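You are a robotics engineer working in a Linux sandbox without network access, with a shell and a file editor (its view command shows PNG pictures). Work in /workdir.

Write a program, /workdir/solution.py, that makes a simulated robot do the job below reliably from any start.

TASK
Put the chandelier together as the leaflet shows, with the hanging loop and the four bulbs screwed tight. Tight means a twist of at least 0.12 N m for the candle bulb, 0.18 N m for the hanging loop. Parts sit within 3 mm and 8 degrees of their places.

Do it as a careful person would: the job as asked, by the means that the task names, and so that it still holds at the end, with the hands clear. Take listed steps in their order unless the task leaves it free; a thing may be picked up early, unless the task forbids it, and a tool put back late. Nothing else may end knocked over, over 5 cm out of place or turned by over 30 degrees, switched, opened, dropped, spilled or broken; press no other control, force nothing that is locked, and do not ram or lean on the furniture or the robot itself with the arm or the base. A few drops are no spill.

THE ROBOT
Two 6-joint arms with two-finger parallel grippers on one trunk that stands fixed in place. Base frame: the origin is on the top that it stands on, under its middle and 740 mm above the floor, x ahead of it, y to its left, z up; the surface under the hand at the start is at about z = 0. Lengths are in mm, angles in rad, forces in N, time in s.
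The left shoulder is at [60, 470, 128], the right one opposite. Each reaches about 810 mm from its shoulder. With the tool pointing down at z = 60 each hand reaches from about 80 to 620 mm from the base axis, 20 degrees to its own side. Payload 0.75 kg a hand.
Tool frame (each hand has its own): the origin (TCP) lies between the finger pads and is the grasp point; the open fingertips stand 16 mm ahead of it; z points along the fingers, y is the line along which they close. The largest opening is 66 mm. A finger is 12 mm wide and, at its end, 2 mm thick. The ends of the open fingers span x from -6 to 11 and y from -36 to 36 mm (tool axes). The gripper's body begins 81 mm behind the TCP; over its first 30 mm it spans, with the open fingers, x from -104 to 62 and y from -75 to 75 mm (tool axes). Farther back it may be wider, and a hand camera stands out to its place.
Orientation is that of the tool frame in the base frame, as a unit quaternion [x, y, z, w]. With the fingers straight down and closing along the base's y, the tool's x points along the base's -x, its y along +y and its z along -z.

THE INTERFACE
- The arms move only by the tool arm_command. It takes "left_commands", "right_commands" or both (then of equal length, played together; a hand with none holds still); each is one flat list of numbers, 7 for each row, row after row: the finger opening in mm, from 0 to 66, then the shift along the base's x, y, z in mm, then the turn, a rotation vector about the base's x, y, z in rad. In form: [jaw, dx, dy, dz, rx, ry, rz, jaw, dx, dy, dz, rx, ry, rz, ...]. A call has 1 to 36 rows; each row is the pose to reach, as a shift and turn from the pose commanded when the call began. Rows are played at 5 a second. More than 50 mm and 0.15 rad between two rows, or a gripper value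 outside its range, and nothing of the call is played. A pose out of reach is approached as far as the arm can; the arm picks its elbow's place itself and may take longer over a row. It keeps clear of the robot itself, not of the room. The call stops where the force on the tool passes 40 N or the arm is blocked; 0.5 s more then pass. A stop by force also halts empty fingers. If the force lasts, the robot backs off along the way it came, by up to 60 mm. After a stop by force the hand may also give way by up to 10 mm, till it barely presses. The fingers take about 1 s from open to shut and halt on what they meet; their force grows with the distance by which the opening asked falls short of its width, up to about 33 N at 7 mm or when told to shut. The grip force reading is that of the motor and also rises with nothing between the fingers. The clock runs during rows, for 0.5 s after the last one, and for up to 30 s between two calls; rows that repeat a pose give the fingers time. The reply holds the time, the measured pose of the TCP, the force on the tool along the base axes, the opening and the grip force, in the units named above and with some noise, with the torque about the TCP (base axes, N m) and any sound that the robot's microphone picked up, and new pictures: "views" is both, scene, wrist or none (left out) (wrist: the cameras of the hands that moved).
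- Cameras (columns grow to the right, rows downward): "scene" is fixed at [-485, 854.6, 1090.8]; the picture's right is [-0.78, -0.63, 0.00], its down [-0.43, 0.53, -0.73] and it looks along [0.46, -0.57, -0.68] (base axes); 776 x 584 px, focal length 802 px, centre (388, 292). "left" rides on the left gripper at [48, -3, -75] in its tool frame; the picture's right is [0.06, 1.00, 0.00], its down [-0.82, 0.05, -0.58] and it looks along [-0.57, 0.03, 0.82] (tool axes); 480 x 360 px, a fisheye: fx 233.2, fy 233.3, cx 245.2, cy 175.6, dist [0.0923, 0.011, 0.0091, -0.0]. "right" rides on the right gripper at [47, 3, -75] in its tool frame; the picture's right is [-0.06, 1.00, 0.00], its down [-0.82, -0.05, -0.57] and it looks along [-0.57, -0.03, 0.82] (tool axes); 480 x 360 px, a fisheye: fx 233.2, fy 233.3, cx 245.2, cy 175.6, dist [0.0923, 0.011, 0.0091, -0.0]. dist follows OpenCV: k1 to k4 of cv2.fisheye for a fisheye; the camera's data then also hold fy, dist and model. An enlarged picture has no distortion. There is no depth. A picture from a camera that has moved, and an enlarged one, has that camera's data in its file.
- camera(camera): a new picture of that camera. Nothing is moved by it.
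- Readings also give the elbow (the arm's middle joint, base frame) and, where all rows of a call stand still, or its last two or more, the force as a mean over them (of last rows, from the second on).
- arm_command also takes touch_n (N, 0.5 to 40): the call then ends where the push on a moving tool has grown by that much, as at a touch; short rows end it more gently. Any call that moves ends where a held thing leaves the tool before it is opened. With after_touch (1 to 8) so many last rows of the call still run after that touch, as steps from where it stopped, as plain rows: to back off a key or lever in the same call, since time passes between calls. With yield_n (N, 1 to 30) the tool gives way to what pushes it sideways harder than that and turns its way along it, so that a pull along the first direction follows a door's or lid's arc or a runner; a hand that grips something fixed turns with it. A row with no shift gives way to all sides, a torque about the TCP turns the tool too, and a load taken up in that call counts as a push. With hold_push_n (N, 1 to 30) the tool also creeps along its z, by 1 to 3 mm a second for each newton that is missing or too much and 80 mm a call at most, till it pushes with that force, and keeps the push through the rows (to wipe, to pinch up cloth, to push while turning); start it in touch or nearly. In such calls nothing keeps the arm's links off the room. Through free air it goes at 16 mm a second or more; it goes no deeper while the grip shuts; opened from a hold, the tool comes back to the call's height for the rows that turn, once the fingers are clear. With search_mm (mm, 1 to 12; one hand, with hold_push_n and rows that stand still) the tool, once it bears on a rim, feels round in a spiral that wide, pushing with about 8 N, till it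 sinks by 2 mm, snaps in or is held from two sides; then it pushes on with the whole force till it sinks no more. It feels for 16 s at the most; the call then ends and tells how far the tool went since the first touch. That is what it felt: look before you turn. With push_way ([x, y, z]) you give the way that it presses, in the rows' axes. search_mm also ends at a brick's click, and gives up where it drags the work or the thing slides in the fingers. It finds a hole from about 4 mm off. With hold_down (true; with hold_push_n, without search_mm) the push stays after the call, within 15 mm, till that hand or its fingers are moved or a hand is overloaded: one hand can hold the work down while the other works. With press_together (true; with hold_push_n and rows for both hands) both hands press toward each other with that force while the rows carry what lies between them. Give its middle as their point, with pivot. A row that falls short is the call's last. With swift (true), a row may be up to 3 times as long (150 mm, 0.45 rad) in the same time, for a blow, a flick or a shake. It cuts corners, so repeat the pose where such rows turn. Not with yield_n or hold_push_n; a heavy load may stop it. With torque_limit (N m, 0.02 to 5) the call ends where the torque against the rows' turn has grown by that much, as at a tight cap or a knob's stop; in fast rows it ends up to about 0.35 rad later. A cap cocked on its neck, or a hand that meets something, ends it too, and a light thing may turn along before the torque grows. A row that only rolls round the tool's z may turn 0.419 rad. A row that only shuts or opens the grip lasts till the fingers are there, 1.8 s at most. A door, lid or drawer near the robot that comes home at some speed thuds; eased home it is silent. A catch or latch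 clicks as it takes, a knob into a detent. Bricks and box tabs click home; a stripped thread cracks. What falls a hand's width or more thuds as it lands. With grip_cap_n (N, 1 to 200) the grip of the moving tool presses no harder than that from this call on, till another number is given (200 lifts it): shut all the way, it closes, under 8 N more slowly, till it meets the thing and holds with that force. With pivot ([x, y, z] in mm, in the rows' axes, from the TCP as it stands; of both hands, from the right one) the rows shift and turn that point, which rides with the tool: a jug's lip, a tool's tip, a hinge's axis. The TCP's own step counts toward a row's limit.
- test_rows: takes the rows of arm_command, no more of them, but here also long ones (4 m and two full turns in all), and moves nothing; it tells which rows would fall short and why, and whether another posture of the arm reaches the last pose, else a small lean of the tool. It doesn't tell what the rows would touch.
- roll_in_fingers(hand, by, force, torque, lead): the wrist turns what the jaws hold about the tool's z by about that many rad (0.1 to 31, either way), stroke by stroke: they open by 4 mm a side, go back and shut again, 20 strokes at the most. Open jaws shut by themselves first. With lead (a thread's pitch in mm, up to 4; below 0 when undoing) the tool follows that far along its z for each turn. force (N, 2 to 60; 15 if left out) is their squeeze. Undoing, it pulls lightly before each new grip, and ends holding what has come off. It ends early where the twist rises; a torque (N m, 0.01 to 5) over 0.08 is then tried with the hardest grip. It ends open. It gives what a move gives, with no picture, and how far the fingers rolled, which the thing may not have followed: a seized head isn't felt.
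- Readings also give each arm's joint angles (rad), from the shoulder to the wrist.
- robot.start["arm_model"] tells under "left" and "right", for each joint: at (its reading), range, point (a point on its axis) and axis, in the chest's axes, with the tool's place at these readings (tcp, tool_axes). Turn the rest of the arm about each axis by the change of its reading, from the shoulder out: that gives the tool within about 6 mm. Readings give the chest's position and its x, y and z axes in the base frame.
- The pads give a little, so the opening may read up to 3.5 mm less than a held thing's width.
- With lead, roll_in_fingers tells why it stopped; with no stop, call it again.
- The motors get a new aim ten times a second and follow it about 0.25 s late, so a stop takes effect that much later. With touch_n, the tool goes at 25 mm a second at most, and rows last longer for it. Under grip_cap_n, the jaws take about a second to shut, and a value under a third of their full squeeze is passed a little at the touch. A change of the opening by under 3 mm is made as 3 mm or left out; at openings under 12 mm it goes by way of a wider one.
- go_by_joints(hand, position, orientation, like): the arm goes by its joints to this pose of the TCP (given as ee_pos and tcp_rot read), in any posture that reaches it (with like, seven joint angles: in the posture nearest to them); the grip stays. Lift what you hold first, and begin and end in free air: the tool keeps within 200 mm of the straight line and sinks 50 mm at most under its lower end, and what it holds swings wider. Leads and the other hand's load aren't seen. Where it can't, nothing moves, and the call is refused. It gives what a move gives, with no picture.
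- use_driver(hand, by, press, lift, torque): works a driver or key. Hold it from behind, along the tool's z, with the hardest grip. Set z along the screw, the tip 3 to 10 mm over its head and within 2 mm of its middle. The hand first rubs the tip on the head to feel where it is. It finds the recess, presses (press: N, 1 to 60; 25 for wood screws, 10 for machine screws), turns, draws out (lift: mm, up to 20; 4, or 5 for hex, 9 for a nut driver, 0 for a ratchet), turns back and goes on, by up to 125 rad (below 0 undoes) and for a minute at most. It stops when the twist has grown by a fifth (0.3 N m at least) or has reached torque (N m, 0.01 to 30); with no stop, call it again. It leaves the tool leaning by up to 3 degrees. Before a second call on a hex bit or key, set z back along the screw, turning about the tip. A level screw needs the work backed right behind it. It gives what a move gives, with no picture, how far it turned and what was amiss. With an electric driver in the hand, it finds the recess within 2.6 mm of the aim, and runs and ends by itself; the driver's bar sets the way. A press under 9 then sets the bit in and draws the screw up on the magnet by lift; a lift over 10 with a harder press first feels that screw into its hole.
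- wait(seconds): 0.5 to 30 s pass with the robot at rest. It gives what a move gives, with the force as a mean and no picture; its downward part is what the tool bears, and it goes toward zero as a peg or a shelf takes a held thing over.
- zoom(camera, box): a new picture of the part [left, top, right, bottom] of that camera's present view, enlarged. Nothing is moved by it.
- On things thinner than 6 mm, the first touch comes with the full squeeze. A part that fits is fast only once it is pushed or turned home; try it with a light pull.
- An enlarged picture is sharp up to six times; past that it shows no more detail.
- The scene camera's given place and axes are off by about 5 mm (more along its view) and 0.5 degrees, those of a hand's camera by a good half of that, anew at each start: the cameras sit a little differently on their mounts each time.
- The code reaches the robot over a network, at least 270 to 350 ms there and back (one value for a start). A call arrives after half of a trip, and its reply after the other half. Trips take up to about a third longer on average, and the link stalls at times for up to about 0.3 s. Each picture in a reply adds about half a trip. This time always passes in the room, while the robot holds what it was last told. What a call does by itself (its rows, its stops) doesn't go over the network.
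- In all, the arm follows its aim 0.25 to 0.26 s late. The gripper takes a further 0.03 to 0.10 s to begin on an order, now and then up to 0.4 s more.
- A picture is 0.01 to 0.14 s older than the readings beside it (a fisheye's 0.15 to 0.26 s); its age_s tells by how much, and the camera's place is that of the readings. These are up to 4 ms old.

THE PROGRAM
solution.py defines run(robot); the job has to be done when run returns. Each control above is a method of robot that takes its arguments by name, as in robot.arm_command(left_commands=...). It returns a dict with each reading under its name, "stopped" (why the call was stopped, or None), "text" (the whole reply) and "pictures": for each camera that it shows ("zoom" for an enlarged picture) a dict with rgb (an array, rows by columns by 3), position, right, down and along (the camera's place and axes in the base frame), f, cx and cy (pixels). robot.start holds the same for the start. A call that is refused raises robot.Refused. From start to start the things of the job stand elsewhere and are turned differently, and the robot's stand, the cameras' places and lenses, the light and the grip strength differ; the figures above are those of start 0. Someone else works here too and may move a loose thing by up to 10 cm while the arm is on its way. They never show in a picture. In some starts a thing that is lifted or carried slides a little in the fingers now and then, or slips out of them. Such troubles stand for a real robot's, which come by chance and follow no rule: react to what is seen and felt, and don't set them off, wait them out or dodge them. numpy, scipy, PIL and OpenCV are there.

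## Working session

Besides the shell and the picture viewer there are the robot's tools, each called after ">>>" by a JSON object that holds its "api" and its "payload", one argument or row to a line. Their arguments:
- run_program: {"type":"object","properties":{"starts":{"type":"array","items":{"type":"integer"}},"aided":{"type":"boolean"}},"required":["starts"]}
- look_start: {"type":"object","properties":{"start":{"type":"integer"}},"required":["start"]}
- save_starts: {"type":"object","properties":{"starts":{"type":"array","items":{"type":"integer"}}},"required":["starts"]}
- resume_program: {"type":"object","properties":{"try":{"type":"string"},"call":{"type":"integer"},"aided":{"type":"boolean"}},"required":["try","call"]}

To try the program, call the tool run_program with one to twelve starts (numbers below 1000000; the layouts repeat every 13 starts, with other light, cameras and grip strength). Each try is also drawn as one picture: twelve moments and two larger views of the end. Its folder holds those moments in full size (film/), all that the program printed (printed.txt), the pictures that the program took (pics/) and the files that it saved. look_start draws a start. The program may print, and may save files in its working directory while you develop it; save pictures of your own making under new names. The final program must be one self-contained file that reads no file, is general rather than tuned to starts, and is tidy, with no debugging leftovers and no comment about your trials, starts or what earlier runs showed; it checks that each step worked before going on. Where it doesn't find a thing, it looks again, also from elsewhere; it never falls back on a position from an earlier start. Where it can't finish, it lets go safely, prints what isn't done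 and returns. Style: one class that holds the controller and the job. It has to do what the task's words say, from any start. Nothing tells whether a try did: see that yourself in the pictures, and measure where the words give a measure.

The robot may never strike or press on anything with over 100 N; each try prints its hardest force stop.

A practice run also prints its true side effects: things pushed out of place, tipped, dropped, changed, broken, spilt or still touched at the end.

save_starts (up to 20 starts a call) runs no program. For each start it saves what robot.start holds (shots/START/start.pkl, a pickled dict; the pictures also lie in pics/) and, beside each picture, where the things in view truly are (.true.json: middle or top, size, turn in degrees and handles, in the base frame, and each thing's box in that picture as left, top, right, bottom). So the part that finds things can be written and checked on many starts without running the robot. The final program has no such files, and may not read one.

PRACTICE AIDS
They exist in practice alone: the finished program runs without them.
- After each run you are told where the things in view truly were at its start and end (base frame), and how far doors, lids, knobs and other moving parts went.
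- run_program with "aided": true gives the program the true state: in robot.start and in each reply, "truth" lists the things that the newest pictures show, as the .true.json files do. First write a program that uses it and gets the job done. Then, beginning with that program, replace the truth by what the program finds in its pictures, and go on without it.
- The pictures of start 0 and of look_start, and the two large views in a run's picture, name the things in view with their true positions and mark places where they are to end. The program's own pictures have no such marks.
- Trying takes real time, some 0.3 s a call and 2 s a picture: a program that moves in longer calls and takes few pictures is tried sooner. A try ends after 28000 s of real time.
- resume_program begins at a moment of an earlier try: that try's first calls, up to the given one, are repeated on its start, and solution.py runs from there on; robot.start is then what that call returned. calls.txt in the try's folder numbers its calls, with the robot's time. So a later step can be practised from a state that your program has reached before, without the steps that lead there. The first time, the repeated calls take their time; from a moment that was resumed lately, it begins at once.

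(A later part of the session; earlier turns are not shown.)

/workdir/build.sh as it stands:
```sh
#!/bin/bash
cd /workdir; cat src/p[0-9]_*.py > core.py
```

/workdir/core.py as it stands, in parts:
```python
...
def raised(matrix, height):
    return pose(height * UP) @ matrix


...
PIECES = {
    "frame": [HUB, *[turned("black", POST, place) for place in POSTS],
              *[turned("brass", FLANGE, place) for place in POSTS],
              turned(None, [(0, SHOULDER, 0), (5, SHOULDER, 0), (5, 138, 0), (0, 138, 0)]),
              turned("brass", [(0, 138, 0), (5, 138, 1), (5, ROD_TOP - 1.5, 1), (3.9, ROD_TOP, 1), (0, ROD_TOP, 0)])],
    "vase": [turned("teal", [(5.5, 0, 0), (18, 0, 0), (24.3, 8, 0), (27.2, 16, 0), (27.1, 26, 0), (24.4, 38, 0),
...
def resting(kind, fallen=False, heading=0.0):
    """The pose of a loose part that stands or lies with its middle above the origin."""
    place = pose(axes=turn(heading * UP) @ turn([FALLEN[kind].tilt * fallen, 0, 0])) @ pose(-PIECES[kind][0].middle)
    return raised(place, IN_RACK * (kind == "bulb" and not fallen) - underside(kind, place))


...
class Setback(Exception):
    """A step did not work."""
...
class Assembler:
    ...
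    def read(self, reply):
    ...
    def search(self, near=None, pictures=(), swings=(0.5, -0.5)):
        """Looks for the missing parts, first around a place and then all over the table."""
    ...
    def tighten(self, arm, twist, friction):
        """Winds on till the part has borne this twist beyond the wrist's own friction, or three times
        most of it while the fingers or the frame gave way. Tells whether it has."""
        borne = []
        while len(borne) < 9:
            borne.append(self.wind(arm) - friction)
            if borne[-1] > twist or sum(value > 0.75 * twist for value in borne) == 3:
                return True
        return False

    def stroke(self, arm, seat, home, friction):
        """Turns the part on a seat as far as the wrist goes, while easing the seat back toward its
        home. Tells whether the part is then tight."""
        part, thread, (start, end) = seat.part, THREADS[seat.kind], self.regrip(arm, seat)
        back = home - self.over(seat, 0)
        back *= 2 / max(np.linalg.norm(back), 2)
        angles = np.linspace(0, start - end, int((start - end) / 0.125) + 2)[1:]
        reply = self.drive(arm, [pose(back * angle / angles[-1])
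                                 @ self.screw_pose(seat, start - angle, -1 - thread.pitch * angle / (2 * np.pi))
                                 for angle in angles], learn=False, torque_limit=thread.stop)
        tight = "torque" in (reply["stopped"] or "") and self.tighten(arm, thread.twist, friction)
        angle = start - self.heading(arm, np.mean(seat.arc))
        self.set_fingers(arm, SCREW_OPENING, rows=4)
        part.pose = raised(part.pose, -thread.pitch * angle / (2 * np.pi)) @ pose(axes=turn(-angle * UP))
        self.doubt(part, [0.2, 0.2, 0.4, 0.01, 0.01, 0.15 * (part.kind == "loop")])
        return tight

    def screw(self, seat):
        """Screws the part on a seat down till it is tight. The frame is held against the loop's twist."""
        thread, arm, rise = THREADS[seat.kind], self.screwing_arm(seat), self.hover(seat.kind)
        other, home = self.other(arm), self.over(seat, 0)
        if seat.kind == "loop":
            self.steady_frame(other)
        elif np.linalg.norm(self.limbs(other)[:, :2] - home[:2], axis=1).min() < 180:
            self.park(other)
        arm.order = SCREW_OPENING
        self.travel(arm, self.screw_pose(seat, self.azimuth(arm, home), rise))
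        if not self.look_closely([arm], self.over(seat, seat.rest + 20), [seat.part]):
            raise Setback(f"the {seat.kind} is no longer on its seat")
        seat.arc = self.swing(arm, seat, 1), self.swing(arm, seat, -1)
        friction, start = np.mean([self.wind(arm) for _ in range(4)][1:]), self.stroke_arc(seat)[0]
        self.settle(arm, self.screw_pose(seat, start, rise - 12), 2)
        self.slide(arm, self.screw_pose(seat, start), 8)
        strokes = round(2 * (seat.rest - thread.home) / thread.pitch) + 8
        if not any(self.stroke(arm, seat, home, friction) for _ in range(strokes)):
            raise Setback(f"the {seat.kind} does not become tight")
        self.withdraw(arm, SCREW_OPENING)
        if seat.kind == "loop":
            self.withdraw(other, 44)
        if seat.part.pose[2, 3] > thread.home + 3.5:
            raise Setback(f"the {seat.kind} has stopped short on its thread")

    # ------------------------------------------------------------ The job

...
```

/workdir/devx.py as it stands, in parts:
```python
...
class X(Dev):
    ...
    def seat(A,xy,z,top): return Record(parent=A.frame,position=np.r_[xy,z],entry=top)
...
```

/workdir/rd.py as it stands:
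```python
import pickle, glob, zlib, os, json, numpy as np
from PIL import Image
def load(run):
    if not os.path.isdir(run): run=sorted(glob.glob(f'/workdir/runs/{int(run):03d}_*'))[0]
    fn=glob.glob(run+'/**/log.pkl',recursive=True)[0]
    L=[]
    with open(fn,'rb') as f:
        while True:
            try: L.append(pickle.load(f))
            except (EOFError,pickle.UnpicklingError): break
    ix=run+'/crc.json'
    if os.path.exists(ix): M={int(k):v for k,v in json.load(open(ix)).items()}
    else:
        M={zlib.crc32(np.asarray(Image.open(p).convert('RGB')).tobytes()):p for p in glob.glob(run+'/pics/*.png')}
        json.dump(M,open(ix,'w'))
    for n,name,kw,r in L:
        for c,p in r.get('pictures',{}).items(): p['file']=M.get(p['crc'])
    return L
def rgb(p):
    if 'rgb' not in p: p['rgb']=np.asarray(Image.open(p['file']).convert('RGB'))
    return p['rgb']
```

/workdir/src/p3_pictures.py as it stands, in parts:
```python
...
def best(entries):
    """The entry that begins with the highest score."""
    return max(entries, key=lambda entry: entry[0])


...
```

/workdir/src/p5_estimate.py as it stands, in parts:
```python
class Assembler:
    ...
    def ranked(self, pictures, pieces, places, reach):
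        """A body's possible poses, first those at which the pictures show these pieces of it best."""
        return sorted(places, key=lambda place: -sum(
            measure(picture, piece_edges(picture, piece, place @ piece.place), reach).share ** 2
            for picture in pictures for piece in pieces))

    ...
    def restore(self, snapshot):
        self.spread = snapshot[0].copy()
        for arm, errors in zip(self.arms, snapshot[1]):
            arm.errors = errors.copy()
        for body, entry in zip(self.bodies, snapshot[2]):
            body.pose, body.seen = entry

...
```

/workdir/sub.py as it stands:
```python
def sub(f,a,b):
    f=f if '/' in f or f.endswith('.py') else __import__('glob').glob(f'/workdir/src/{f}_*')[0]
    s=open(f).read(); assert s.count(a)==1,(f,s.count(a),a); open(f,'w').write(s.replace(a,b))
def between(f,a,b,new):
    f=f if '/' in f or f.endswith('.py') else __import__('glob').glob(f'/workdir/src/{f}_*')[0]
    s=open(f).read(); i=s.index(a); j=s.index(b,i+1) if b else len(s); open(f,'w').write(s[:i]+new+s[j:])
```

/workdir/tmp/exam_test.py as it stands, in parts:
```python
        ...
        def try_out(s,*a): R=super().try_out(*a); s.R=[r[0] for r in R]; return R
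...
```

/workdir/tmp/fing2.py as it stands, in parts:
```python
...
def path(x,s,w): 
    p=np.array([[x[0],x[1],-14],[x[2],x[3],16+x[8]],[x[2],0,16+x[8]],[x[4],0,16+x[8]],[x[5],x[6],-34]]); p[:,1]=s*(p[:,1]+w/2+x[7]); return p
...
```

```bash
cd /workdir && cat sub.py && cat > tmp/ed14.py <<'E'
import sys; sys.path.insert(0,'/workdir')
from sub import *
sub('p8','''        most of it while the fingers or the frame gave way. Tells whether it has."""''',
'''        most of it while the fingers or the frame gave way. Gives the twist then reached, or else None."""''')
sub('p8','''sum(value > 0.75 * twist for value in borne) == 3:
                return True
        return False
''','''sum(value > 0.75 * twist for value in borne) == 3:
                return max(borne)
        return None
''')
sub('p8','''        home. Tells whether the part is then tight."""''','''        home. Gives the twist reached if the part is then tight, or else None."""''')
sub('p8','''        tight = "torque" in (reply["stopped"] or "") and self.tighten(arm, thread.twist, friction)
''','''        twist = self.tighten(arm, thread.twist, friction) if "torque" in (reply["stopped"] or "") else None
''')
sub('p8','''        return tight
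''','''        return twist
''')
sub('p8','''        strokes = round(2 * (seat.rest - thread.home) / thread.pitch) + 8
        if not any(self.stroke(arm, seat, home, friction) for _ in range(strokes)):
            raise Setback(f"the {seat.kind} does not become tight")
''','''        for _ in range(round(2 * (seat.rest - thread.home) / thread.pitch) + 8):
            twist = self.stroke(arm, seat, home, friction)
            if twist is not None:
                break
        else:
            raise Setback(f"the {seat.kind} does not become tight")
''')
sub('p8','''            raise Setback(f"the {seat.kind} has stopped short on its thread")
''','''            raise Setback(f"the {seat.kind} has stopped short on its thread")
        print(f"The {seat.kind} is screwed home with {twist:.2f} N m.")
''')
E
python3 tmp/ed14.py && ./build.sh && diff tmp/core039.py core.py; awk 'length>120' core.py | wc -l
python3 - <<'E'
import ast,re,collections
src=open('/workdir/core.py').read(); t=ast.parse(src)
names=collections.Counter(re.findall(r'[A-Za-z_]\w*',src))
for n in ast.walk(t):
    if isinstance(n,(ast.FunctionDef,ast.ClassDef)) and names[n.name]<2: print('unused def',n.name)
    if isinstance(n,ast.FunctionDef):
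        st={x.id for x in ast.walk(n) if isinstance(x,ast.Name) and isinstance(x.ctx,ast.Store)}|{a.arg for a in n.args.args}
        ld={x.id for x in ast.walk(n) if isinstance(x,ast.Name) and isinstance(x.ctx,ast.Load)}
        u=st-ld-{'_','self'}
        if u: print(n.name,'unused',u)
for n in t.body:
    if isinstance(n,ast.Assign):
        for x in ast.walk(n.targets[0]):
            if isinstance(x,ast.Name) and names[x.id]<2: print('unused const',x.id)
E
grep -h "^Setback" runs/03[04579]_*/printed.txt | sort | uniq -c | sort -rn | head -30
```

```text
def sub(f,a,b):
    f=f if '/' in f or f.endswith('.py') else __import__('glob').glob(f'/workdir/src/{f}_*')[0]
    s=open(f).read(); assert s.count(a)==1,(f,s.count(a),a); open(f,'w').write(s.replace(a,b))
def between(f,a,b,new):
    f=f if '/' in f or f.endswith('.py') else __import__('glob').glob(f'/workdir/src/{f}_*')[0]
    s=open(f).read(); i=s.index(a); j=s.index(b,i+1) if b else len(s); open(f,'w').write(s[:i]+new+s[j:])
1670c1670
<         most of it while the fingers or the frame gave way. Tells whether it has."""
---
>         most of it while the fingers or the frame gave way. Gives the twist then reached, or else None."""
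1675,1676c1675,1676
<                 return True
<         return False
---
>                 return max(borne)
>         return None
1680c1680
<         home. Tells whether the part is then tight."""
---
>         home. Gives the twist reached if the part is then tight, or else None."""
1688c1688
<         tight = "torque" in (reply["stopped"] or "") and self.tighten(arm, thread.twist, friction)
---
>         twist = self.tighten(arm, thread.twist, friction) if "torque" in (reply["stopped"] or "") else None
1693c1693
<         return tight
---
>         return twist
1711,1712c1711,1715
<         strokes = round(2 * (seat.rest - thread.home) / thread.pitch) + 8
<         if not any(self.stroke(arm, seat, home, friction) for _ in range(strokes)):
---
>         for _ in range(round(2 * (seat.rest - thread.home) / thread.pitch) + 8):
>             twist = self.stroke(arm, seat, home, friction)
>             if twist is not None:
>                 break
>         else:
1718a1722
>         print(f"The {seat.kind} is screwed home with {twist:.2f} N m.")
0
unused def run
unused def __init__
     24 Setback: toppled.
     18 Setback: the bulb is not where it was expected.
     14 Setback: the dish is not where it was expected.
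     12 Setback: the left arm was stopped: out of reach.
      7 Setback: the right arm was stopped: out of reach.
      6 Setback: the bulb is no longer on its seat.
      6 Setback: dropped.
      4 Setback: the vase is not where it was expected.
      4 Setback: the sleeve cannot be brought to its seat as it is held.
      4 Setback: the bulb or its seat is not where it was expected.
      3 Setback: the collar is not where it was expected.
      2 Setback: the sleeve sticks on its way down.
      2 Setback: the dish or its seat is not where it was expected.
      2 Setback: the dish has slipped out of the fingers.
      2 Setback: the collar has slipped out of the fingers.
      2 Setback: the bead is not where it was expected.
      1 Setback: the vase or its seat is not where it was expected.
      1 Setback: the vase has slipped out of the fingers.
      1 Setback: the sleeve does not sit as it should.
      1 Setback: the right arm cannot reach [273. 120. 183.].
      1 Setback: the right arm cannot reach [273. 119. 183.].
      1 Setback: the loop is not where it was expected.
      1 Setback: the loop has turned in the fingers.
      1 Setback: the loop has slipped out of the fingers.
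      1 Setback: the dish has turned in the fingers.
      1 Setback: the collar does not sit as it should.
```

```bash
cd /workdir && cat tmp/exam_cases2.py; cat tmp/exam_test.py; cat viz.py | head -40; ls -la tmp/*.pkl | tail; grep -h "examined" runs/038_start1{73,75,78,79}/dev.txt runs/037_start1*/dev.txt | cut -c1-200 | head -70
```

```text
"""collects examine cases (state, two zoom replies, middle) from whole runs"""
import sys,pickle,os,re,glob; sys.path.insert(0,'/workdir')
from devfull import *
import rd
cases=[]
for d in sorted(sum([glob.glob(f'/workdir/runs/{a}*') for a in sys.argv[3:]],[])):
    L=rd.load(d); lines=open(d+'/dev.txt').read().split('\n'); seen={}
    sb=sorted(int(f[7:-4]) for f in os.listdir(d+'/st') if f.startswith('setback'))
    for i,l in enumerate(lines):
        m=re.match(r'\[(\d+)\]   examine (\w+) \[(.*?)\] axis \[(.*?)\]',l)
        if m and m[2] in sys.argv[2].split(','):
            n=int(m[1]); kind=m[2]; mid=np.array(m[3].split(),float)+np.array(m[4].split(),float)/10*PIECES[kind][0].middle[2]
            key=(kind,tuple((mid[:2]/25).round())); seen[key]=seen.get(key,0)+1
            if seen[key]>2: continue
            e=next(x for x in lines[i:] if 'examined' in x); n2=int(re.match(r'\[(\d+)\]',e)[1])
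            Z=[(kw['camera'],r) for k,name,kw,r in L if name=='zoom' and n<k<=n2]
            for c,r in Z: rd.rgb(r['pictures']['zoom'])
            cases.append(dict(name=f'{d[-3:]}/{n}',state=f'{d}/st/setback{max(x for x in sb if x<=n)}.pkl',kind=kind,mid=mid,Z=Z))
pickle.dump(cases,open(sys.argv[1],'wb')); print(len(cases))
import sys,pickle,time; sys.path.insert(0,'/workdir')
from devfull import *
import core
cases=pickle.load(open(sys.argv[1],'rb')); sel=sys.argv[3:]; out=[]
for c in cases:
    if sel and c['kind'] not in sel: continue
    Z=list(c['Z'])
    class Fake:
        def zoom(s,camera,box): return Z.pop(0)[1]
    class T(Assembler):
        def try_out(s,*a): R=super().try_out(*a); s.R=[r[0] for r in R]; return R
    A=T.__new__(T); A.__dict__.update(pickle.load(open(c['state'],'rb'))); A.robot=Fake()
    part=[p for p in A.missing() if p.kind==c['kind']][-1]; arm=A.arms[c['Z'][0][0]=='right']; arm.opening=66
    P=[]
    for cam,r in c['Z']:
        arm.joints=A.posture(arm,lens(r['pictures']['zoom']).pose@inverse(arm.mount)) if A.posture(arm,lens(r['pictures']['zoom']).pose@inverse(arm.mount)) is not None else arm.joints
        P.append(A.take_picture(arm,c['mid'],90))
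    t=time.time(); ok=A.match_stance(P,part,pose(c['mid']*[1,1,0])); m=apply(part.pose,PIECES[part.kind][0].middle)
    print(c['name'],c['kind'],ok,'%.0fs'%(time.time()-t),'tilt %.2f'%np.arccos(min(1,part.pose[2,2])),'mid',m,'off',(m-c['mid'])[:2],' '.join('%.2f'%x for x in A.R),flush=True)
    for p in P:
        F=[f for f in A.observe(p,A.spread,3) if f.body is part]
        for f in F: f.edges.pixels=np.repeat(f.edges.pixels,2,0); f.edges.normals=np.repeat(f.edges.normals,2,0)
        im=viz.overlay(p,F); h=im.shape[0]//2; im=cv2.resize(im[h-120:h+120,h-120:h+120],(200,200),interpolation=cv2.INTER_AREA); cv2.putText(im,c['name'],(3,14),0,.5,(255,255,0),1,cv2.LINE_AA); out.append(im)
viz.sheet(out,10,sys.argv[2])
import numpy as np, cv2
from PIL import Image
MC=dict(black=(0,0,255),brass=(255,200,0),cream=(0,255,0),white=(255,255,255),teal=(0,255,255),brown=(255,0,0))
def overlay(P,fits,k=1.0,normals=False):
    im=cv2.resize((255*(np.clip((P.tones/16)**2-8,0,255)/255.)**.7).astype(np.uint8),None,fx=k,fy=k,interpolation=cv2.INTER_CUBIC)
    for f in fits:
        e=getattr(f,'edges',f); c=(255,0,80) if getattr(f,'share',1)>.35 else (0,120,255)
        for u,n in zip(e.pixels[::2],e.normals[::2]):
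            x=((u+.5)*k-.5)*16; cv2.circle(im,(int(x[0]),int(x[1])),11,c,-1,cv2.LINE_AA,4)
            if normals: y=x+n*100; cv2.line(im,(int(x[0]),int(x[1])),(int(y[0]),int(y[1])),c,1,cv2.LINE_AA,4)
    return im
def mats(P): return np.clip(sum(P.materials[k][...,None]*c for k,c in MC.items()),0,255).astype(np.uint8)
def heat(s): return np.clip(np.dstack([s,s,-s])*300,0,255).astype(np.uint8)
def sheet(ims,cols,out):
    h=max(i.shape[0] for i in ims);w=max(i.shape[1] for i in ims); W=np.zeros((h*((len(ims)+cols-1)//cols),w*cols,3),np.uint8)
    for j,i in enumerate(ims): W[j//cols*h:,j%cols*w:][:i.shape[0],:i.shape[1]]=i
    Image.fromarray(W).save(out)
-rw-r--r-- 1 agent agent 12813600 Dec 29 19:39 tmp/sv10.pkl
-rw-r--r-- 1 agent agent 12813600 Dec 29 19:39 tmp/sv11.pkl
-rw-r--r-- 1 agent agent 12813600 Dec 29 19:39 tmp/sv12.pkl
-rw-r--r-- 1 agent agent 12813596 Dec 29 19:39 tmp/sv18.pkl
-rw-r--r-- 1 agent agent 12813574 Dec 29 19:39 tmp/sv2.pkl
-rw-r--r-- 1 agent agent 12813370 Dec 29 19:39 tmp/sv3.pkl
-rw-r--r-- 1 agent agent 12813584 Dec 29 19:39 tmp/sv4.pkl
-rw-r--r-- 1 agent agent 12813578 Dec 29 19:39 tmp/sv6.pkl
-rw-r--r-- 1 agent agent 12813578 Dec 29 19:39 tmp/sv7.pkl
-rw-r--r-- 1 agent agent 12813574 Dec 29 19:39 tmp/sv8.pkl
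[144]   examined (array([  86.3, -310.7,   14.8]), 'tilt 1.85 hd -134') up 0.24 lying 80 81 83 81 82
[189]   examined (array([ 380.9, -404.7,   13.2]), 'tilt 1.84 hd -110') up 0.20 lying 70 75 84 85 73
[218]   examined (array([ 372.9, -400.3,    9.8]), 'tilt 0.00 hd -135') up 0.74 lying 24 31 21 21 21
[652]   examined None up 0.05 lying 6 0 6 0 4
[668]   examined (array([ 170.1, -112.5,   12.6]), 'tilt 1.56 hd 76') up 0.00 lying 73 73 73 73 48
[832]   examined (array([  28.3, -205.9,   13.9]), 'tilt 1.57 hd 149') up 0.19 lying 85 86 67 69 44
[1091]   examined (array([ 339.9, -221.4,   17.3]), 'tilt 1.59 hd -169') up 0.00 lying 52 54 55 52 45
[1206]   examined (array([ 342.5, -221.4,   17.4]), 'tilt 1.59 hd -169') up 0.00 lying 52 47 41 24 42
[1247]   examined (array([ 343.2, -221.6,   17.1]), 'tilt 1.58 hd -169') up 0.00 lying 37 47 37 26 35
[1288]   examined (array([ 337.2, -223.1,   17.7]), 'tilt 1.64 hd -168') up 0.00 lying 51 55 51 35 44
[1358]   examined (array([  95. , -181. ,   17.4]), 'tilt 1.68 hd 140') up 0.01 lying 94 94 94 49 94
[1384]   examined (array([  55.4, -165.4,   18. ]), 'tilt 1.67 hd -150') up 0.00 lying 92 91 91 56 54
[105]   examined (array([  66.7, -248.7,   14.1]), 'tilt 0.00 hd 33') up 0.80 lying 74 83 81 84 83
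[680]   examined (array([ 184. , -250.4,   12.3]), 'tilt 1.56 hd 58') up 0.00 lying 87 89 83 87 46
[740]   examined (array([  45.3, -208.7,   13.7]), 'tilt 1.56 hd 141') up 0.29 lying 92 93 92 91 49
[833]   examined (array([ 207.7, -245.4,   17.5]), 'tilt 1.81 hd 172') up 0.00 lying 88 87 86 87 41
[108]   examined (array([  77.7, -162.5,   14.1]), 'tilt 0.00 hd -7') up 0.74 lying 83 81 77 81 76
[655]   examined (array([ 193.2, -360.8,   25. ]), 'tilt 0.00 hd -84') up 0.84 lying 39 32 0 11 0
[738]   examined (array([ 265.1, -434.6,   15.8]), 'tilt 1.76 hd 98') up 0.00 lying 44 44 47 36 11
[1032]   examined (array([ 266.3, -444.8,   16. ]), 'tilt 1.69 hd -74') up 0.00 lying 46 46 91 44 91
[153]   examined (array([ -24.6, -292.2,    9.9]), 'tilt 0.00 hd -122') up 0.77 lying 42 39 25 44 25
[695]   examined (array([ 215.2, -146.7,   25.1]), 'tilt 0.00 hd -55') up 0.85 lying 43 37 25 36 32
[765]   examined (array([ 268. , -348.7,   70.8]), 'tilt 0.00 hd -173') up 0.88 lying 0 10 10 0 4
[110]   examined (array([  37.9, -209.7,   16.6]), 'tilt 1.57 hd -171') up 0.47 lying 80 79 81 79 70
[137]   examined (array([ 377.2, -357.2,   16.2]), 'tilt 1.58 hd 121') up 0.48 lying 81 76 80 88 72
[163]   examined (array([ 379.4, -395.9,   14. ]), 'tilt 0.00 hd 74') up 0.78 lying 73 77 76 80 76
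[458]   examined (array([217.6, 264.2,  16.8]), 'tilt 3.10 hd -33') up 0.23 lying 37 37 37 37 37
[486]   examined (array([264.9, 354.8,   8.5]), 'tilt 0.00 hd -54') up 0.73 lying 40 40 40 40 40
[567]   examined (array([236.3, 228. ,  16.4]), 'tilt 1.58 hd -119') up 0.31 lying 88 95 91 89 79
[700]   examined (array([340.1, 294. ,   8.2]), 'tilt 0.00 hd -135') up 0.69 lying 45 30 46 55 38
[873]   examined (array([ 278. , -115.4,   25. ]), 'tilt 0.00 hd -121') up 0.91 lying 1 37 0 0 39
[1111]   examined (array([ 258.4, -209.8,   56.8]), 'tilt 0.00 hd 15') up 0.40 lying 0 0 1 6 0
[1147]   examined None up 0.33 lying 0 0 0 1 6
[1163]   examined None up 0.33 lying 0 0 0 0 0
[1179]   examined None up 0.30 lying 0 0 0 7 1
[1195]   examined None up 0.28 lying 0 0 0 0 1
[1212]   examined None up 0.33 lying 0 0 0 0 0
[1314]   examined None up 0.33 lying 9 4 0 7 3
[1330]   examined None up 0.26 lying 0 4 10 0 0
[1346]   examined None up 0.25 lying 0 10 3 4 7
[1363]   examined None up 0.25 lying 0 9 0 8 4
[1379]   examined None up 0.25 lying 2 9 0 1 4
[66]   examined (array([ 27.5, -93.2,  34. ]), 'tilt 0.00 hd 47') up 0.81 lying 26 41 7 42 8
[80]   examined (array([-20.5, -96.4,  24.9]), 'tilt 1.84 hd 176') up 0.36 lying 79 69 81 55 49
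[136]   examined (array([  63.7, -333.1,   10.1]), 'tilt 0.00 hd -74') up 0.65 lying 22 19 20 21 20
[323]   examined (array([ 90. , 284.8,   7.4]), 'tilt 3.14 hd 92') up 0.00 lying 78 78 78 78 78
[420]   examined (array([105.4, 257.1,   8.3]), 'tilt 0.00 hd -58') up 0.70 lying 46 46 46 46 46
[567]   examined (array([236. , 329.1,  15.7]), 'tilt 1.57 hd -81') up 0.04 lying 89 84 89 85 85
[788]   examined (array([ 157.3, -259.8,   12.4]), 'tilt 1.56 hd 164') up 0.00 lying 84 84 53 78 46
[1086]   examined None up 0.32 lying 8 0 0 0 9
[1102]   examined None up 0.29 lying 9 10 0 0 0
[1118]   examined None up 0.29 lying 9 8 0 0 0
[1134]   examined None up 0.28 lying 9 0 0 0 11
[1151]   examined None up 0.27 lying 9 9 0 0 0
[1249]   examined None up 0.27 lying 0 1 0 0 0
[1265]   examined None up 0.29 lying 0 1 0 10 8
[1281]   examined (array([ 270.6, -211.4,   56.7]), 'tilt 0.00 hd -66') up 0.38 lying 3 1 3 0 4
[1316]   examined None up 0.34 lying 0 1 0 3 0
[1332]   examined None up 0.29 lying 0 0 0 0 0
[1348]   examined None up 0.28 lying 0 0 0 0 0
[1364]   examined None up 0.29 lying 0 0 0 0 0
[1380]   examined None up 0.29 lying 0 0 0 0 0
[1406]   examined None up 0.32 lying 0 0 0 0 2
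[1421]   examined None up 0.29 lying 0 0 0 0 3
[1437]   examined None up 0.30 lying 0 0 0 0 2
[1453]   examined None up 0.29 lying 0 0 2 0 0
[1468]   examined None up 0.28 lying 0 0 0 0 0
[74]   examined (array([  33.7, -258.4,   24.2]), 'tilt 1.85 hd -40') up 0.13 lying 86 62 56 48 50
[100]   examined (array([ 382.4, -184.7,   23.9]), 'tilt 1.85 hd -61') up 0.00 lying 86 73 89 57 80
[120]   examined (array([  11.7, -247.1,   17. ]), 'tilt 1.59 hd 150') up 0.59 lying 93 89 72 86 91
```

```bash
cd /workdir && python3 tmp/exam_cases2.py tmp/bulbcases.pkl bulb 038_start173 038_start175 038_start178 038_start179 037_start163 037_start164 037_start166 037_start169 2>&1 | tail -3 && sed -i 's/P.append(A.take_picture(arm,c\[.mid.\],90))/P.append(A.take_picture(arm,c["mid"],110))/' tmp/exam_test.py && time python3 tmp/exam_test.py tmp/bulbcases.pkl tmp/a.png 2>&1 | tail -30
```

```text
16
163/1062 bulb True 4s tilt 1.69 mid [ 350.2 -219.9   16.6] off [0.  2.1] 0.00 0.84 0.84 0.79 0.83 0.55
163/1168 bulb True 4s tilt 1.69 mid [ 350.5 -221.2   16.7] off [-1.6  0.8] 0.00 0.83 0.81 0.84 0.82 0.84
164/1061 bulb True 4s tilt 1.77 mid [ 344.  -228.4   16.7] off [ 8.2 -0.4] 0.00 0.85 0.37 0.35 0.90 0.62
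164/1157 bulb True 5s tilt 1.68 mid [  80.2 -178.8   16.4] off [0.2 1. ] 0.00 0.91 0.91 0.91 0.07 0.34
164/1192 bulb True 4s tilt 1.68 mid [  79.6 -180.5   17.2] off [-0.3 -0.6] 0.00 0.90 0.91 0.90 0.91 0.90
166/1105 bulb True 4s tilt 1.67 mid [ 171.7 -234.1   16.6] off [-0.2 -0.1] 0.00 0.63 0.80 0.47 0.46 0.89
169/1048 bulb True 4s tilt 1.68 mid [ 180.6 -199.1   17. ] off [-1.2  0.9] 0.00 0.91 0.92 0.91 0.92 0.48
173/1086 bulb True 4s tilt 1.60 mid [ 339.8 -221.    17.4] off [4. 3.] 0.00 0.59 0.56 0.54 0.56 0.43
173/1201 bulb True 4s tilt 1.59 mid [ 340.9 -222.2   17.5] off [-0.9  1.8] 0.00 0.54 0.48 0.49 0.25 0.36
173/1242 bulb True 4s tilt 1.58 mid [ 343.3 -221.4   17.5] off [1.5 2.6] 0.00 0.37 0.48 0.43 0.26 0.36
Traceback (most recent call last):
  File "/workdir/tmp/exam_test.py", line 13, in <module>
    part=[p for p in A.missing() if p.kind==c['kind']][-1]; arm=A.arms[c['Z'][0][0]=='right']; arm.opening=66
         ~~~~~~~~~~~~~~~~~~~~~~~~~~~~~~~~~~~~~~~~~~~~~^^^^
IndexError: list index out of range
real	0m41.176s
user	0m41.016s
sys	0m0.068s
```

View /workdir/tmp/a.png

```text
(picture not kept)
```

```bash
cd /workdir && sed -i "s/part=\[p for p in A.missing() if p.kind==c\['kind'\]\]\[-1\];/[A.lose(p) for p in A.loose(c['kind']) if np.linalg.norm((apply(p.pose,PIECES[p.kind][0].middle)-c['mid'])[:2])<45]; [A.lose(a.load) for a in A.arms if a.load is not None]; [setattr(a,'load',None) for a in A.arms]; part=([p for p in A.missing() if p.kind==c['kind']] or [None])[-1]\n    if part is None: continue\n   /" tmp/exam_test.py && cp src/p7_survey.py tmp/p7_before.py && cat > tmp/ed15.py <<'E'
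import sys; sys.path.insert(0,'/workdir')
from sub import *
between('p7','        guesses, rise = [], 5 * (part.kind == "bulb")','        self.restore(best([(share + 0.12, standing)','''        rise = 5 * (part.kind == "bulb")
        guesses = []
        for fallen, headings, count in ((False, (0, 360), 1), (True, (0, 180), 3), (True, (180, 360), 3)):
            places = [spot @ resting(part.kind, fallen, heading) for heading in np.radians(np.arange(*headings, 5))]
            deviations = [4, 4, 3, 0.08, 0.08, 0.06] if fallen else [4, 4, 0.2 + 2 * rise, 0.002, 0.002, 0.05]
            guesses += [(raised(place, rise * (not fallen)), deviations)
                        for place in self.ranked(pictures, PIECES[part.kind], places, 18)[:count]]
        (share, standing), *lying = self.try_out(pictures, part, guesses)
''')
E
python3 tmp/ed15.py && ./build.sh && python3 tmp/exam_test.py tmp/bulbcases.pkl tmp/a.png 2>&1 | tail -30
```

```text
163/1062 bulb True 4s tilt 1.69 mid [ 350.2 -219.9   16.6] off [0.  2.1] 0.00 0.84 0.84 0.79 0.55 0.51 0.20
163/1168 bulb True 4s tilt 1.69 mid [ 350.5 -221.2   16.7] off [-1.6  0.8] 0.00 0.83 0.81 0.84 0.50 0.55 0.31
164/1061 bulb True 5s tilt 1.77 mid [ 344.  -228.4   16.7] off [ 8.2 -0.4] 0.00 0.85 0.90 0.61 0.37 0.35 0.62
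164/1157 bulb True 5s tilt 1.68 mid [  80.2 -178.8   16.4] off [0.2 1. ] 0.00 0.53 0.47 0.45 0.91 0.91 0.91
164/1192 bulb True 5s tilt 1.68 mid [  79.6 -180.5   17.2] off [-0.3 -0.6] 0.00 0.48 0.54 0.39 0.90 0.91 0.90
166/1105 bulb True 5s tilt 1.67 mid [ 171.7 -234.1   16.6] off [-0.2 -0.1] 0.00 0.47 0.46 0.36 0.63 0.80 0.89
169/1048 bulb True 6s tilt 1.68 mid [ 180.6 -199.1   17. ] off [-1.2  0.9] 0.00 0.48 0.42 0.42 0.91 0.92 0.91
173/1086 bulb True 6s tilt 1.60 mid [ 339.8 -221.    17.4] off [4. 3.] 0.00 0.29 0.26 0.45 0.59 0.56 0.54
173/1201 bulb True 5s tilt 1.59 mid [ 340.9 -222.2   17.5] off [-0.9  1.8] 0.00 0.36 0.47 0.39 0.54 0.48 0.49
173/1242 bulb True 5s tilt 1.53 mid [ 348.3 -223.6   22.8] off [6.5 0.4] 0.00 0.36 0.53 0.43 0.37 0.48 0.43
173/1353 bulb True 6s tilt 1.68 mid [  95.2 -181.1   17.5] off [-2.8  1.1] 0.00 0.50 0.47 0.49 0.95 0.95 0.95
173/1379 bulb True 6s tilt 1.67 mid [  55.6 -165.6   18.1] off [-6.4 -3.8] 0.00 0.42 0.48 0.42 0.92 0.91 0.91
175/828 bulb True 6s tilt 1.79 mid [ 207.9 -245.3   17.4] off [-3.9  0.7] 0.00 0.41 0.42 0.41 0.87 0.88 0.87
178/733 bulb True 4s tilt 1.68 mid [ 266.9 -444.4   17.2] off [  4.9 -12.6] 0.00 0.92 0.92 0.55 0.46 0.45 0.40
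178/1026 bulb True 4s tilt 1.67 mid [ 265.8 -444.8   16.5] off [ 1.6 -8.9] 0.00 0.91 0.91 0.92 0.46 0.47 0.44
179/760 bulb True 5s tilt 0.00 mid [ 268.  -348.7   70.8] off [-2.  -2.7] 0.88 0.00 0.00 0.06 0.10 0.09 0.09
```

View /workdir/tmp/a.png

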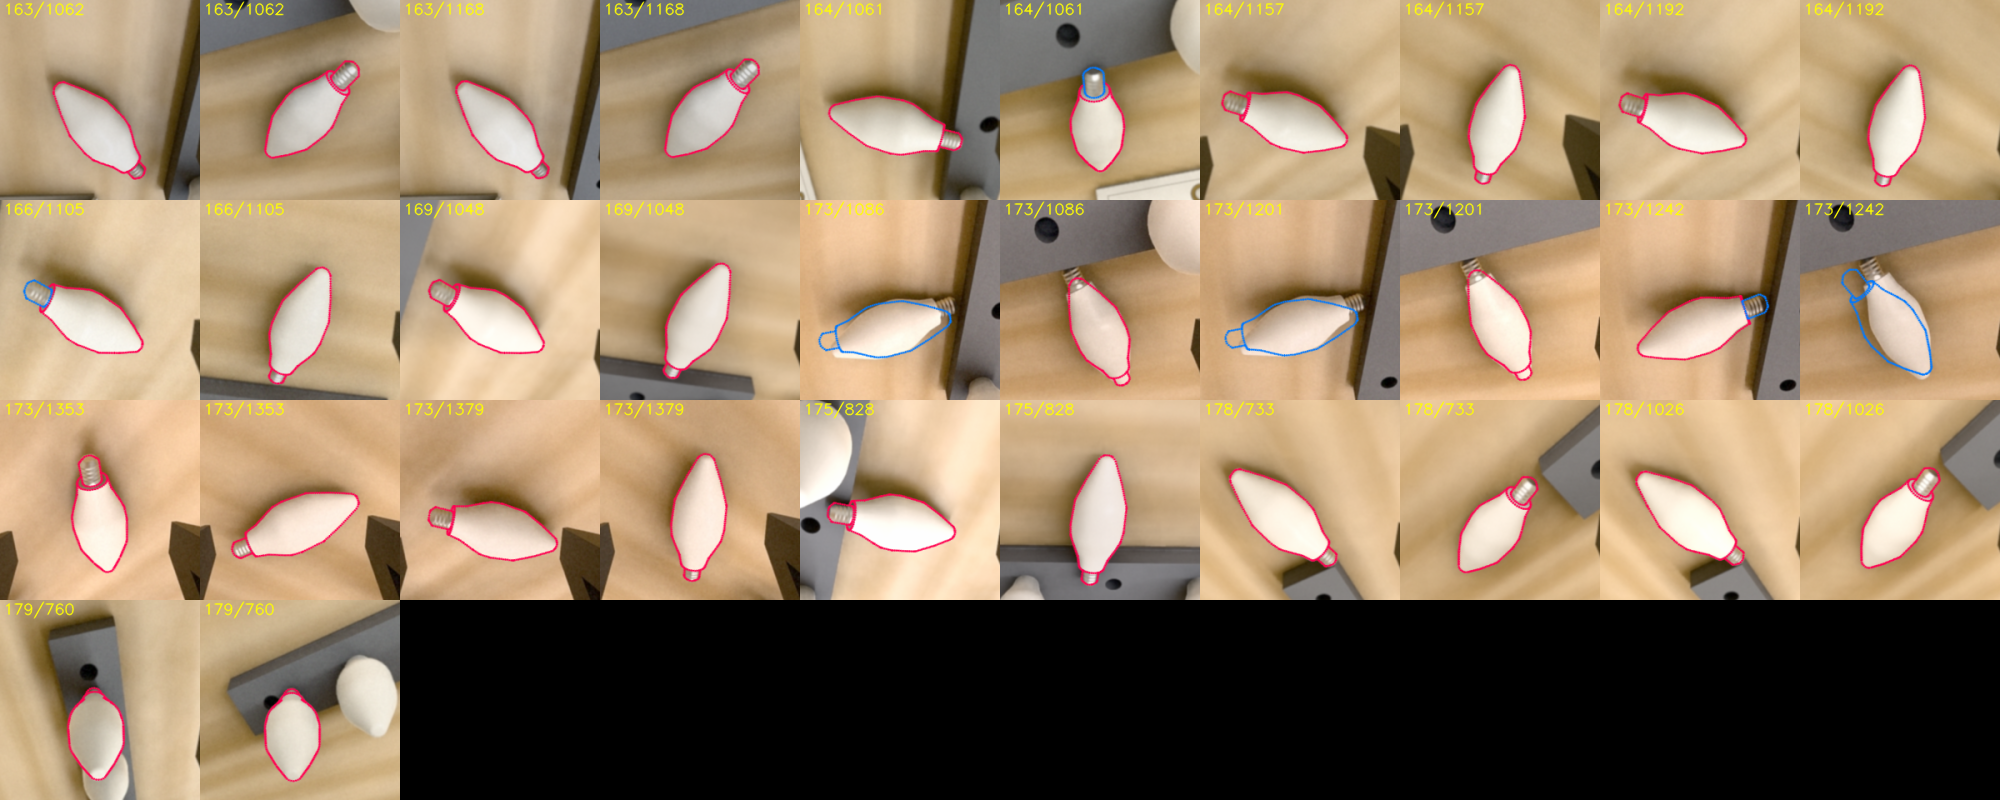

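```bash
cd /workdir && python3 - <<'E'
import pickle
c=pickle.load(open('tmp/bulbcases.pkl','rb')) if 0 else None
E
sed -e 's/^cases=/import os; FALLEN["bulb"].tilt=float(os.environ["TILT"])\ncases=/' -e "s/    if sel and c\['kind'\] not in sel: continue/    if c['name'] not in sel: continue/" tmp/exam_test.py > tmp/exam_tilt.py && for t in 1.3 1.45 1.58; do echo tilt $t; TILT=$t python3 tmp/exam_tilt.py tmp/bulbcases.pkl tmp/b.png 173/1086 173/1201 173/1242 163/1062 175/828; done
```

```text
tilt 1.3
163/1062 bulb True 5s tilt 1.46 mid [ 350.3 -220.8   17.6] off [0.1 1.2] 0.00 0.56 0.56 0.50 0.47 0.48 0.46
173/1086 bulb True 5s tilt 1.30 mid [ 346.9 -219.7   18.1] off [11.1  4.3] 0.00 0.91 0.79 0.74 0.55 0.39 0.49
173/1201 bulb True 4s tilt 1.30 mid [ 346.6 -220.6   17.4] off [4.7 3.4] 0.00 0.88 0.88 0.79 0.53 0.50 0.57
173/1242 bulb True 4s tilt 1.30 mid [ 347.5 -220.3   17.9] off [5.7 3.7] 0.00 0.90 0.90 0.79 0.52 0.53 0.56
175/828 bulb True 6s tilt 1.19 mid [ 214.5 -247.4   21. ] off [ 2.7 -1.4] 0.00 0.52 0.43 0.51 0.52 0.51 0.52
tilt 1.45
163/1062 bulb True 6s tilt 1.59 mid [ 350.1 -219.8   16.6] off [-0.1  2.1] 0.00 0.61 0.59 0.51 0.41 0.58 0.40
173/1086 bulb True 5s tilt 1.31 mid [ 346.8 -219.9   18.1] off [11.   4.1] 0.00 0.89 0.90 0.89 0.55 0.51 0.41
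173/1201 bulb True 5s tilt 1.31 mid [ 346.5 -220.8   17.6] off [4.6 3.2] 0.00 0.86 0.87 0.86 0.52 0.54 0.37
173/1242 bulb True 5s tilt 1.30 mid [ 347.7 -220.5   18. ] off [5.9 3.5] 0.00 0.88 0.90 0.82 0.53 0.52 0.57
175/828 bulb True 6s tilt 1.39 mid [ 214.7 -246.3   18.8] off [ 2.8 -0.3] 0.00 0.59 0.43 0.55 0.50 0.51 0.45
tilt 1.58
163/1062 bulb True 5s tilt 1.69 mid [ 350.3 -219.9   16.5] off [0.1 2.1] 0.00 0.84 0.84 0.84 0.54 0.56 0.39
173/1086 bulb True 5s tilt 1.47 mid [ 345.7 -219.5   16.7] off [9.9 4.5] 0.00 0.52 0.56 0.48 0.47 0.34 0.53
173/1201 bulb True 4s tilt 1.44 mid [ 346.5 -224.5   21.9] off [ 4.6 -0.5] 0.00 0.40 0.39 0.52 0.31 0.46 0.36
173/1242 bulb True 5s tilt 1.39 mid [ 348.  -220.9   18.4] off [6.2 3.1] 0.00 0.51 0.77 0.60 0.37 0.38 0.35
175/828 bulb True 5s tilt 1.78 mid [ 207.9 -245.4   17.4] off [-4.   0.6] 0.00 0.51 0.45 0.39 0.86 0.54 0.88
```

```bash
cd /workdir && grep -n "resting(\|FALLEN\|fallen" src/*.py | cut -c1-170; python3 - <<'E'
import re,glob
rows=[]
for f in sorted(glob.glob('/workdir/runs/03[3-8]_*/dev.txt')):
    kind=None
    for l in open(f):
        m=re.search(r'examine (\w+) ',l)
        if m: kind=m[1]
        m=re.search(r'examined .*up (\S+) lying ([\d ]+)',l)
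        if m:
            u=float(m[1]); v=max(map(int,m[2].split()))/100
            if max(u,v)>0.35 and u>0.2 and v>0.3: rows.append((round(v/u,2),kind,u,v,f[-16:-8]))
for r in sorted(rows): print(r)
E
```

```text
src/p2_shapes.py:126:# How each kind lies when it has fallen over, and the tilt from which it still falls back onto its foot.
src/p2_shapes.py:127:FALLEN = {"vase": Record(tilt=1.9, safe=0.35), "bead": Record(tilt=np.pi / 2, safe=0.4),
src/p2_shapes.py:146:def resting(kind, fallen=False, heading=0.0):
src/p2_shapes.py:148:    place = pose(axes=turn(heading * UP) @ turn([FALLEN[kind].tilt * fallen, 0, 0])) @ pose(-PIECES[kind][0].middle)
src/p2_shapes.py:149:    return raised(place, IN_RACK * (kind == "bulb" and not fallen) - underside(kind, place))
src/p7_survey.py:73:    def has_fallen(self, part):
src/p7_survey.py:76:    def sighting(self, pictures, kind, fallen, heading):
src/p7_survey.py:78:        piece, stance, key = PIECES[kind][0], resting(kind, fallen, heading), (kind, fallen, heading)
src/p7_survey.py:85:        scores *= self.room(places + middle, self.obstacles()) > (3 if fallen else GRIPS[kind].width / 2 - 5)
src/p7_survey.py:90:        had been seen before may have fallen over."""
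src/p7_survey.py:119:        for fallen, headings, count in ((False, (0, 360), 1), (True, (0, 180), 3), (True, (180, 360), 3)):
src/p7_survey.py:120:            places = [spot @ resting(part.kind, fallen, heading) for heading in np.radians(np.arange(*headings, 5))]
src/p7_survey.py:121:            deviations = [4, 4, 3, 0.08, 0.08, 0.06] if fallen else [4, 4, 0.2 + 2 * rise, 0.002, 0.002, 0.05]
src/p7_survey.py:122:            guesses += [(raised(place, rise * (not fallen)), deviations)
src/p8_handle.py:48:        """The ways to pick up a part that has fallen over. The further the hand leans toward its
src/p8_handle.py:81:        plans, standing = [], [part for part in parts if not self.has_fallen(part)]
src/p8_handle.py:83:            plans += [plan for part in parts if self.has_fallen(part) for plan in self.rescues(arm, part)]
src/p9_job.py:83:        part, held, fallen, tools = arm.load, self.lean(arm), FALLEN[arm.load.kind], {}
src/p9_job.py:90:        if min(tools) > fallen.safe:
src/p9_job.py:91:            needed = [tools[min(tools, key=lambda tilt: abs(tilt - fallen.tilt))],
(0.42, 'loop', 0.74, 0.31, 'start173')
(0.42, 'vase', 0.81, 0.34, 'start172')
(0.43, 'sleeve', 0.91, 0.39, 'start158')
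(0.46, 'dish', 0.76, 0.35, 'start166')
(0.46, 'sleeve', 0.82, 0.38, 'start166')
(0.46, 'sleeve', 0.84, 0.39, 'start178')
(0.47, 'vase', 0.8, 0.38, 'start176')
(0.5, 'dish', 0.74, 0.37, 'start166')
(0.51, 'sleeve', 0.85, 0.43, 'start179')
(0.52, 'vase', 0.81, 0.42, 'start159')
(0.53, 'dish', 0.83, 0.44, 'start157')
(0.54, 'dish', 0.69, 0.37, 'start163')
(0.55, 'dish', 0.73, 0.4, 'start158')
(0.55, 'loop', 0.73, 0.4, 'start166')
(0.57, 'dish', 0.67, 0.38, 'start169')
(0.57, 'loop', 0.77, 0.44, 'start179')
(0.59, 'dish', 0.79, 0.47, 'start164')
(0.62, 'loop', 0.6, 0.37, 'start157')
(0.66, 'collar', 0.61, 0.4, 'start156')
(0.66, 'dish', 0.7, 0.46, 'start161')
(0.66, 'dish', 0.83, 0.55, 'start154')
(0.69, 'collar', 0.7, 0.48, 'start157')
(0.71, 'dish', 0.69, 0.49, 'start168')
(0.74, 'collar', 0.65, 0.48, 'start166')
(0.75, 'dish', 0.73, 0.55, 'start156')
(0.8, 'collar', 0.69, 0.55, 'start158')
(0.82, 'collar', 0.68, 0.56, 'start174')
(0.83, 'collar', 0.7, 0.58, 'start164')
(0.85, 'collar', 0.68, 0.58, 'start169')
(1.03, 'bead', 0.78, 0.8, 'start158')
(1.05, 'bead', 0.8, 0.84, 'start175')
(1.06, 'bead', 0.81, 0.86, 'start156')
(1.12, 'bead', 0.74, 0.83, 'start178')
(1.58, 'bead', 0.59, 0.93, 'start163')
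(1.61, 'dish', 0.23, 0.37, 'start158')
(1.64, 'bead', 0.53, 0.87, 'start164')
(1.68, 'bead', 0.53, 0.89, 'start164')
(1.72, 'bead', 0.47, 0.81, 'start158')
(1.76, 'bead', 0.46, 0.81, 'start154')
(1.81, 'loop', 0.21, 0.38, 'start154')
(1.83, 'bead', 0.48, 0.88, 'start158')
(2.25, 'vase', 0.36, 0.81, 'start160')
(2.37, 'bead', 0.41, 0.97, 'start156')
(2.43, 'dish', 0.28, 0.68, 'start169')
(2.5, 'bead', 0.36, 0.9, 'start157')
(2.68, 'collar', 0.31, 0.83, 'start169')
(2.86, 'dish', 0.29, 0.83, 'start163')
(3.04, 'dish', 0.26, 0.79, 'start164')
(3.06, 'collar', 0.31, 0.95, 'start158')
(3.08, 'collar', 0.26, 0.8, 'start163')
(3.21, 'sleeve', 0.29, 0.93, 'start175')
(3.36, 'dish', 0.22, 0.74, 'start166')
(3.46, 'loop', 0.24, 0.83, 'start173')
(3.67, 'loop', 0.21, 0.77, 'start166')
```

```bash
cd /workdir && cmp solution.py tmp/core039.py && echo "solution.py = core039" && sed -n 124,150p src/p2_shapes.py && sed -n 73,130p src/p7_survey.py && sed -n 80,94p src/p9_job.py
```

```text
solution.py = core039
            for kind, rest in (("dish", 42.3), ("collar", 45), ("sleeve", 61), ("bulb", 106.3)) for post in POSTS])

# How each kind lies when it has fallen over, and the tilt from which it still falls back onto its foot.
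FALLEN = {"vase": Record(tilt=1.9, safe=0.35), "bead": Record(tilt=np.pi / 2, safe=0.4),
          "loop": Record(tilt=1.8, safe=0.45), "dish": Record(tilt=np.pi, safe=1.5),
          "collar": Record(tilt=np.pi / 2, safe=0.6), "sleeve": Record(tilt=np.pi / 2, safe=0.25),
          "bulb": Record(tilt=1.68, safe=0)}
LEAFLET = Record(width=420.0, length=297.0, slope=np.radians(50))

# A cone around a finger, from its tip backward, for when the other hand's camera sees it.
FINGER_CONE = turned(None, [(0, 0, 0), (6, 0, 0), (26, 76, 0), (0, 76, 0)])

# The outline of a finger as its camera sees it, in the tool's axes, with y counted from its face.
FINGER = np.array([(12.8, 18, -14), (7.2, 3.2, 16), (7.2, 0, 16), (-2.25, 0, 16), (-21.1, 5.4, -34)])


def underside(kind, place):
    """The height of the lowest point of a part at this pose."""
    rows = [(place @ piece.place)[2] for piece in PIECES[kind]]
    return min(z + (piece.corners @ [-np.hypot(x, y), up]).min() for piece, (x, y, up, z) in zip(PIECES[kind], rows))


def resting(kind, fallen=False, heading=0.0):
    """The pose of a loose part that stands or lies with its middle above the origin."""
    place = pose(axes=turn(heading * UP) @ turn([FALLEN[kind].tilt * fallen, 0, 0])) @ pose(-PIECES[kind][0].middle)
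    return raised(place, IN_RACK * (kind == "bulb" and not fallen) - underside(kind, place))

    def has_fallen(self, part):
        return self.where(part)[2, 2] < 0.7

    def sighting(self, pictures, kind, fallen, heading):
        """The best score that the pictures give a part resting thus at a free place, and its pose there."""
        piece, stance, key = PIECES[kind][0], resting(kind, fallen, heading), (kind, fallen, heading)
        middle = apply(stance, piece.middle)
        for picture in pictures:
            if key not in picture.maps:
                picture.maps[key] = np.float16(on_table(picture, presence(picture, piece, stance), middle[2]))
        scores = fused(picture.maps[key] for picture in pictures)
        places, scores = TABLE[scores > 0.23], scores[scores > 0.23]
        scores *= self.room(places + middle, self.obstacles()) > (3 if fallen else GRIPS[kind].width / 2 - 5)
        return (scores.max(), pose(places[scores.argmax()]) @ stance) if scores.any() else (0, None)

    def spot(self, pictures):
        """Gives the missing parts the free places where the pictures show such a part best. One that
        had been seen before may have fallen over."""
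        for part in self.missing():
            stances = [(False, 0)] + [(True, heading) for heading in HEADINGS[:18:3] if part.last is not None]
            _, place = best([self.sighting(pictures, part.kind, *stance) for stance in stances])
            if place is None:
                continue
            if part.kind == "loop" and part.last is None:
                cell = tuple(((place[:2, 3] - TABLE[0, 0, :2]) // CELL).astype(int))
                showing = [picture for picture in pictures if np.isfinite(picture.maps["loop", False, 0][cell])]
                place = self.fit_ring(showing, place, HEADINGS[:18])
            self.assume(part, None, place, [4, 4, 0.2, 0.002, 0.002, 0.15 * (part.kind == "loop")])
            if part.last is not None:
                self.examine(part)

    def examine(self, part):
        """Looks closely from two sides at a part that has turned up again. If it is not there after
        all, it stays missing."""
        middle = apply(part.pose, PIECES[part.kind][0].middle)
        arm = self.nearest_arms(middle)[0]
        views = self.views(arm, [(middle, *view) for view in PART_VIEWS])
        pictures = [self.take_picture(arm, middle, 110) for _ in islice(views, 2)]
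        if pictures and not self.match_stance(pictures, part, pose(middle * [1, 1, 0])):
            part.pose = None

    def match_stance(self, pictures, part, spot):
        """Finds out whether the part at this spot stands, or how it lies. Tells whether it was seen.
        A bulb may stand in its rack, on it or beside it."""
        rise = 5 * (part.kind == "bulb")
        guesses = []
        for fallen, headings, count in ((False, (0, 360), 1), (True, (0, 180), 3), (True, (180, 360), 3)):
            places = [spot @ resting(part.kind, fallen, heading) for heading in np.radians(np.arange(*headings, 5))]
            deviations = [4, 4, 3, 0.08, 0.08, 0.06] if fallen else [4, 4, 0.2 + 2 * rise, 0.002, 0.002, 0.05]
            guesses += [(raised(place, rise * (not fallen)), deviations)
                        for place in self.ranked(pictures, PIECES[part.kind], places, 18)[:count]]
        (share, standing), *lying = self.try_out(pictures, part, guesses)
        self.restore(best([(share + 0.12, standing), *lying])[1])
        return part.seen > 0.35

    def nearest_arms(self, point):
        return sorted(self.arms, key=lambda arm: np.linalg.norm(arm.points[1] - point))

    def lay_down(self, arm):
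        """Lets the load go on the table, tilted so little that it falls onto its foot. If the hand cannot
        lean that far, the part is laid on its side where there is room for a grip from its top end."""
        part, held, fallen, tools = arm.load, self.lean(arm), FALLEN[arm.load.kind], {}
        for lean in np.linspace(-1.2, 1.2, 49):
            tool = pose(axes=hand_axes(0, lean))
            tool = raised(tool, TIP_CLEARANCE - min(underside(part.kind, tool @ part.pose), bottom(tool, FINGER_BALLS)))
            if bottom(tool, HAND_BALLS) > HAND_CLEARANCE:
                tools[abs(held - lean)] = tool
        needed = [tools[min(tools)]]
        if min(tools) > fallen.safe:
            needed = [tools[min(tools, key=lambda tilt: abs(tilt - fallen.tilt))],
                      pose(25 * UP, hand_axes(0, -0.7 if held > 0 else 0.9))]
        places = [spot.place @ pose(axes=turn(heading * UP)) for spot in self.bare_spots(part) for heading in HEADINGS]
        cylinders = self.obstacles([arm])
```

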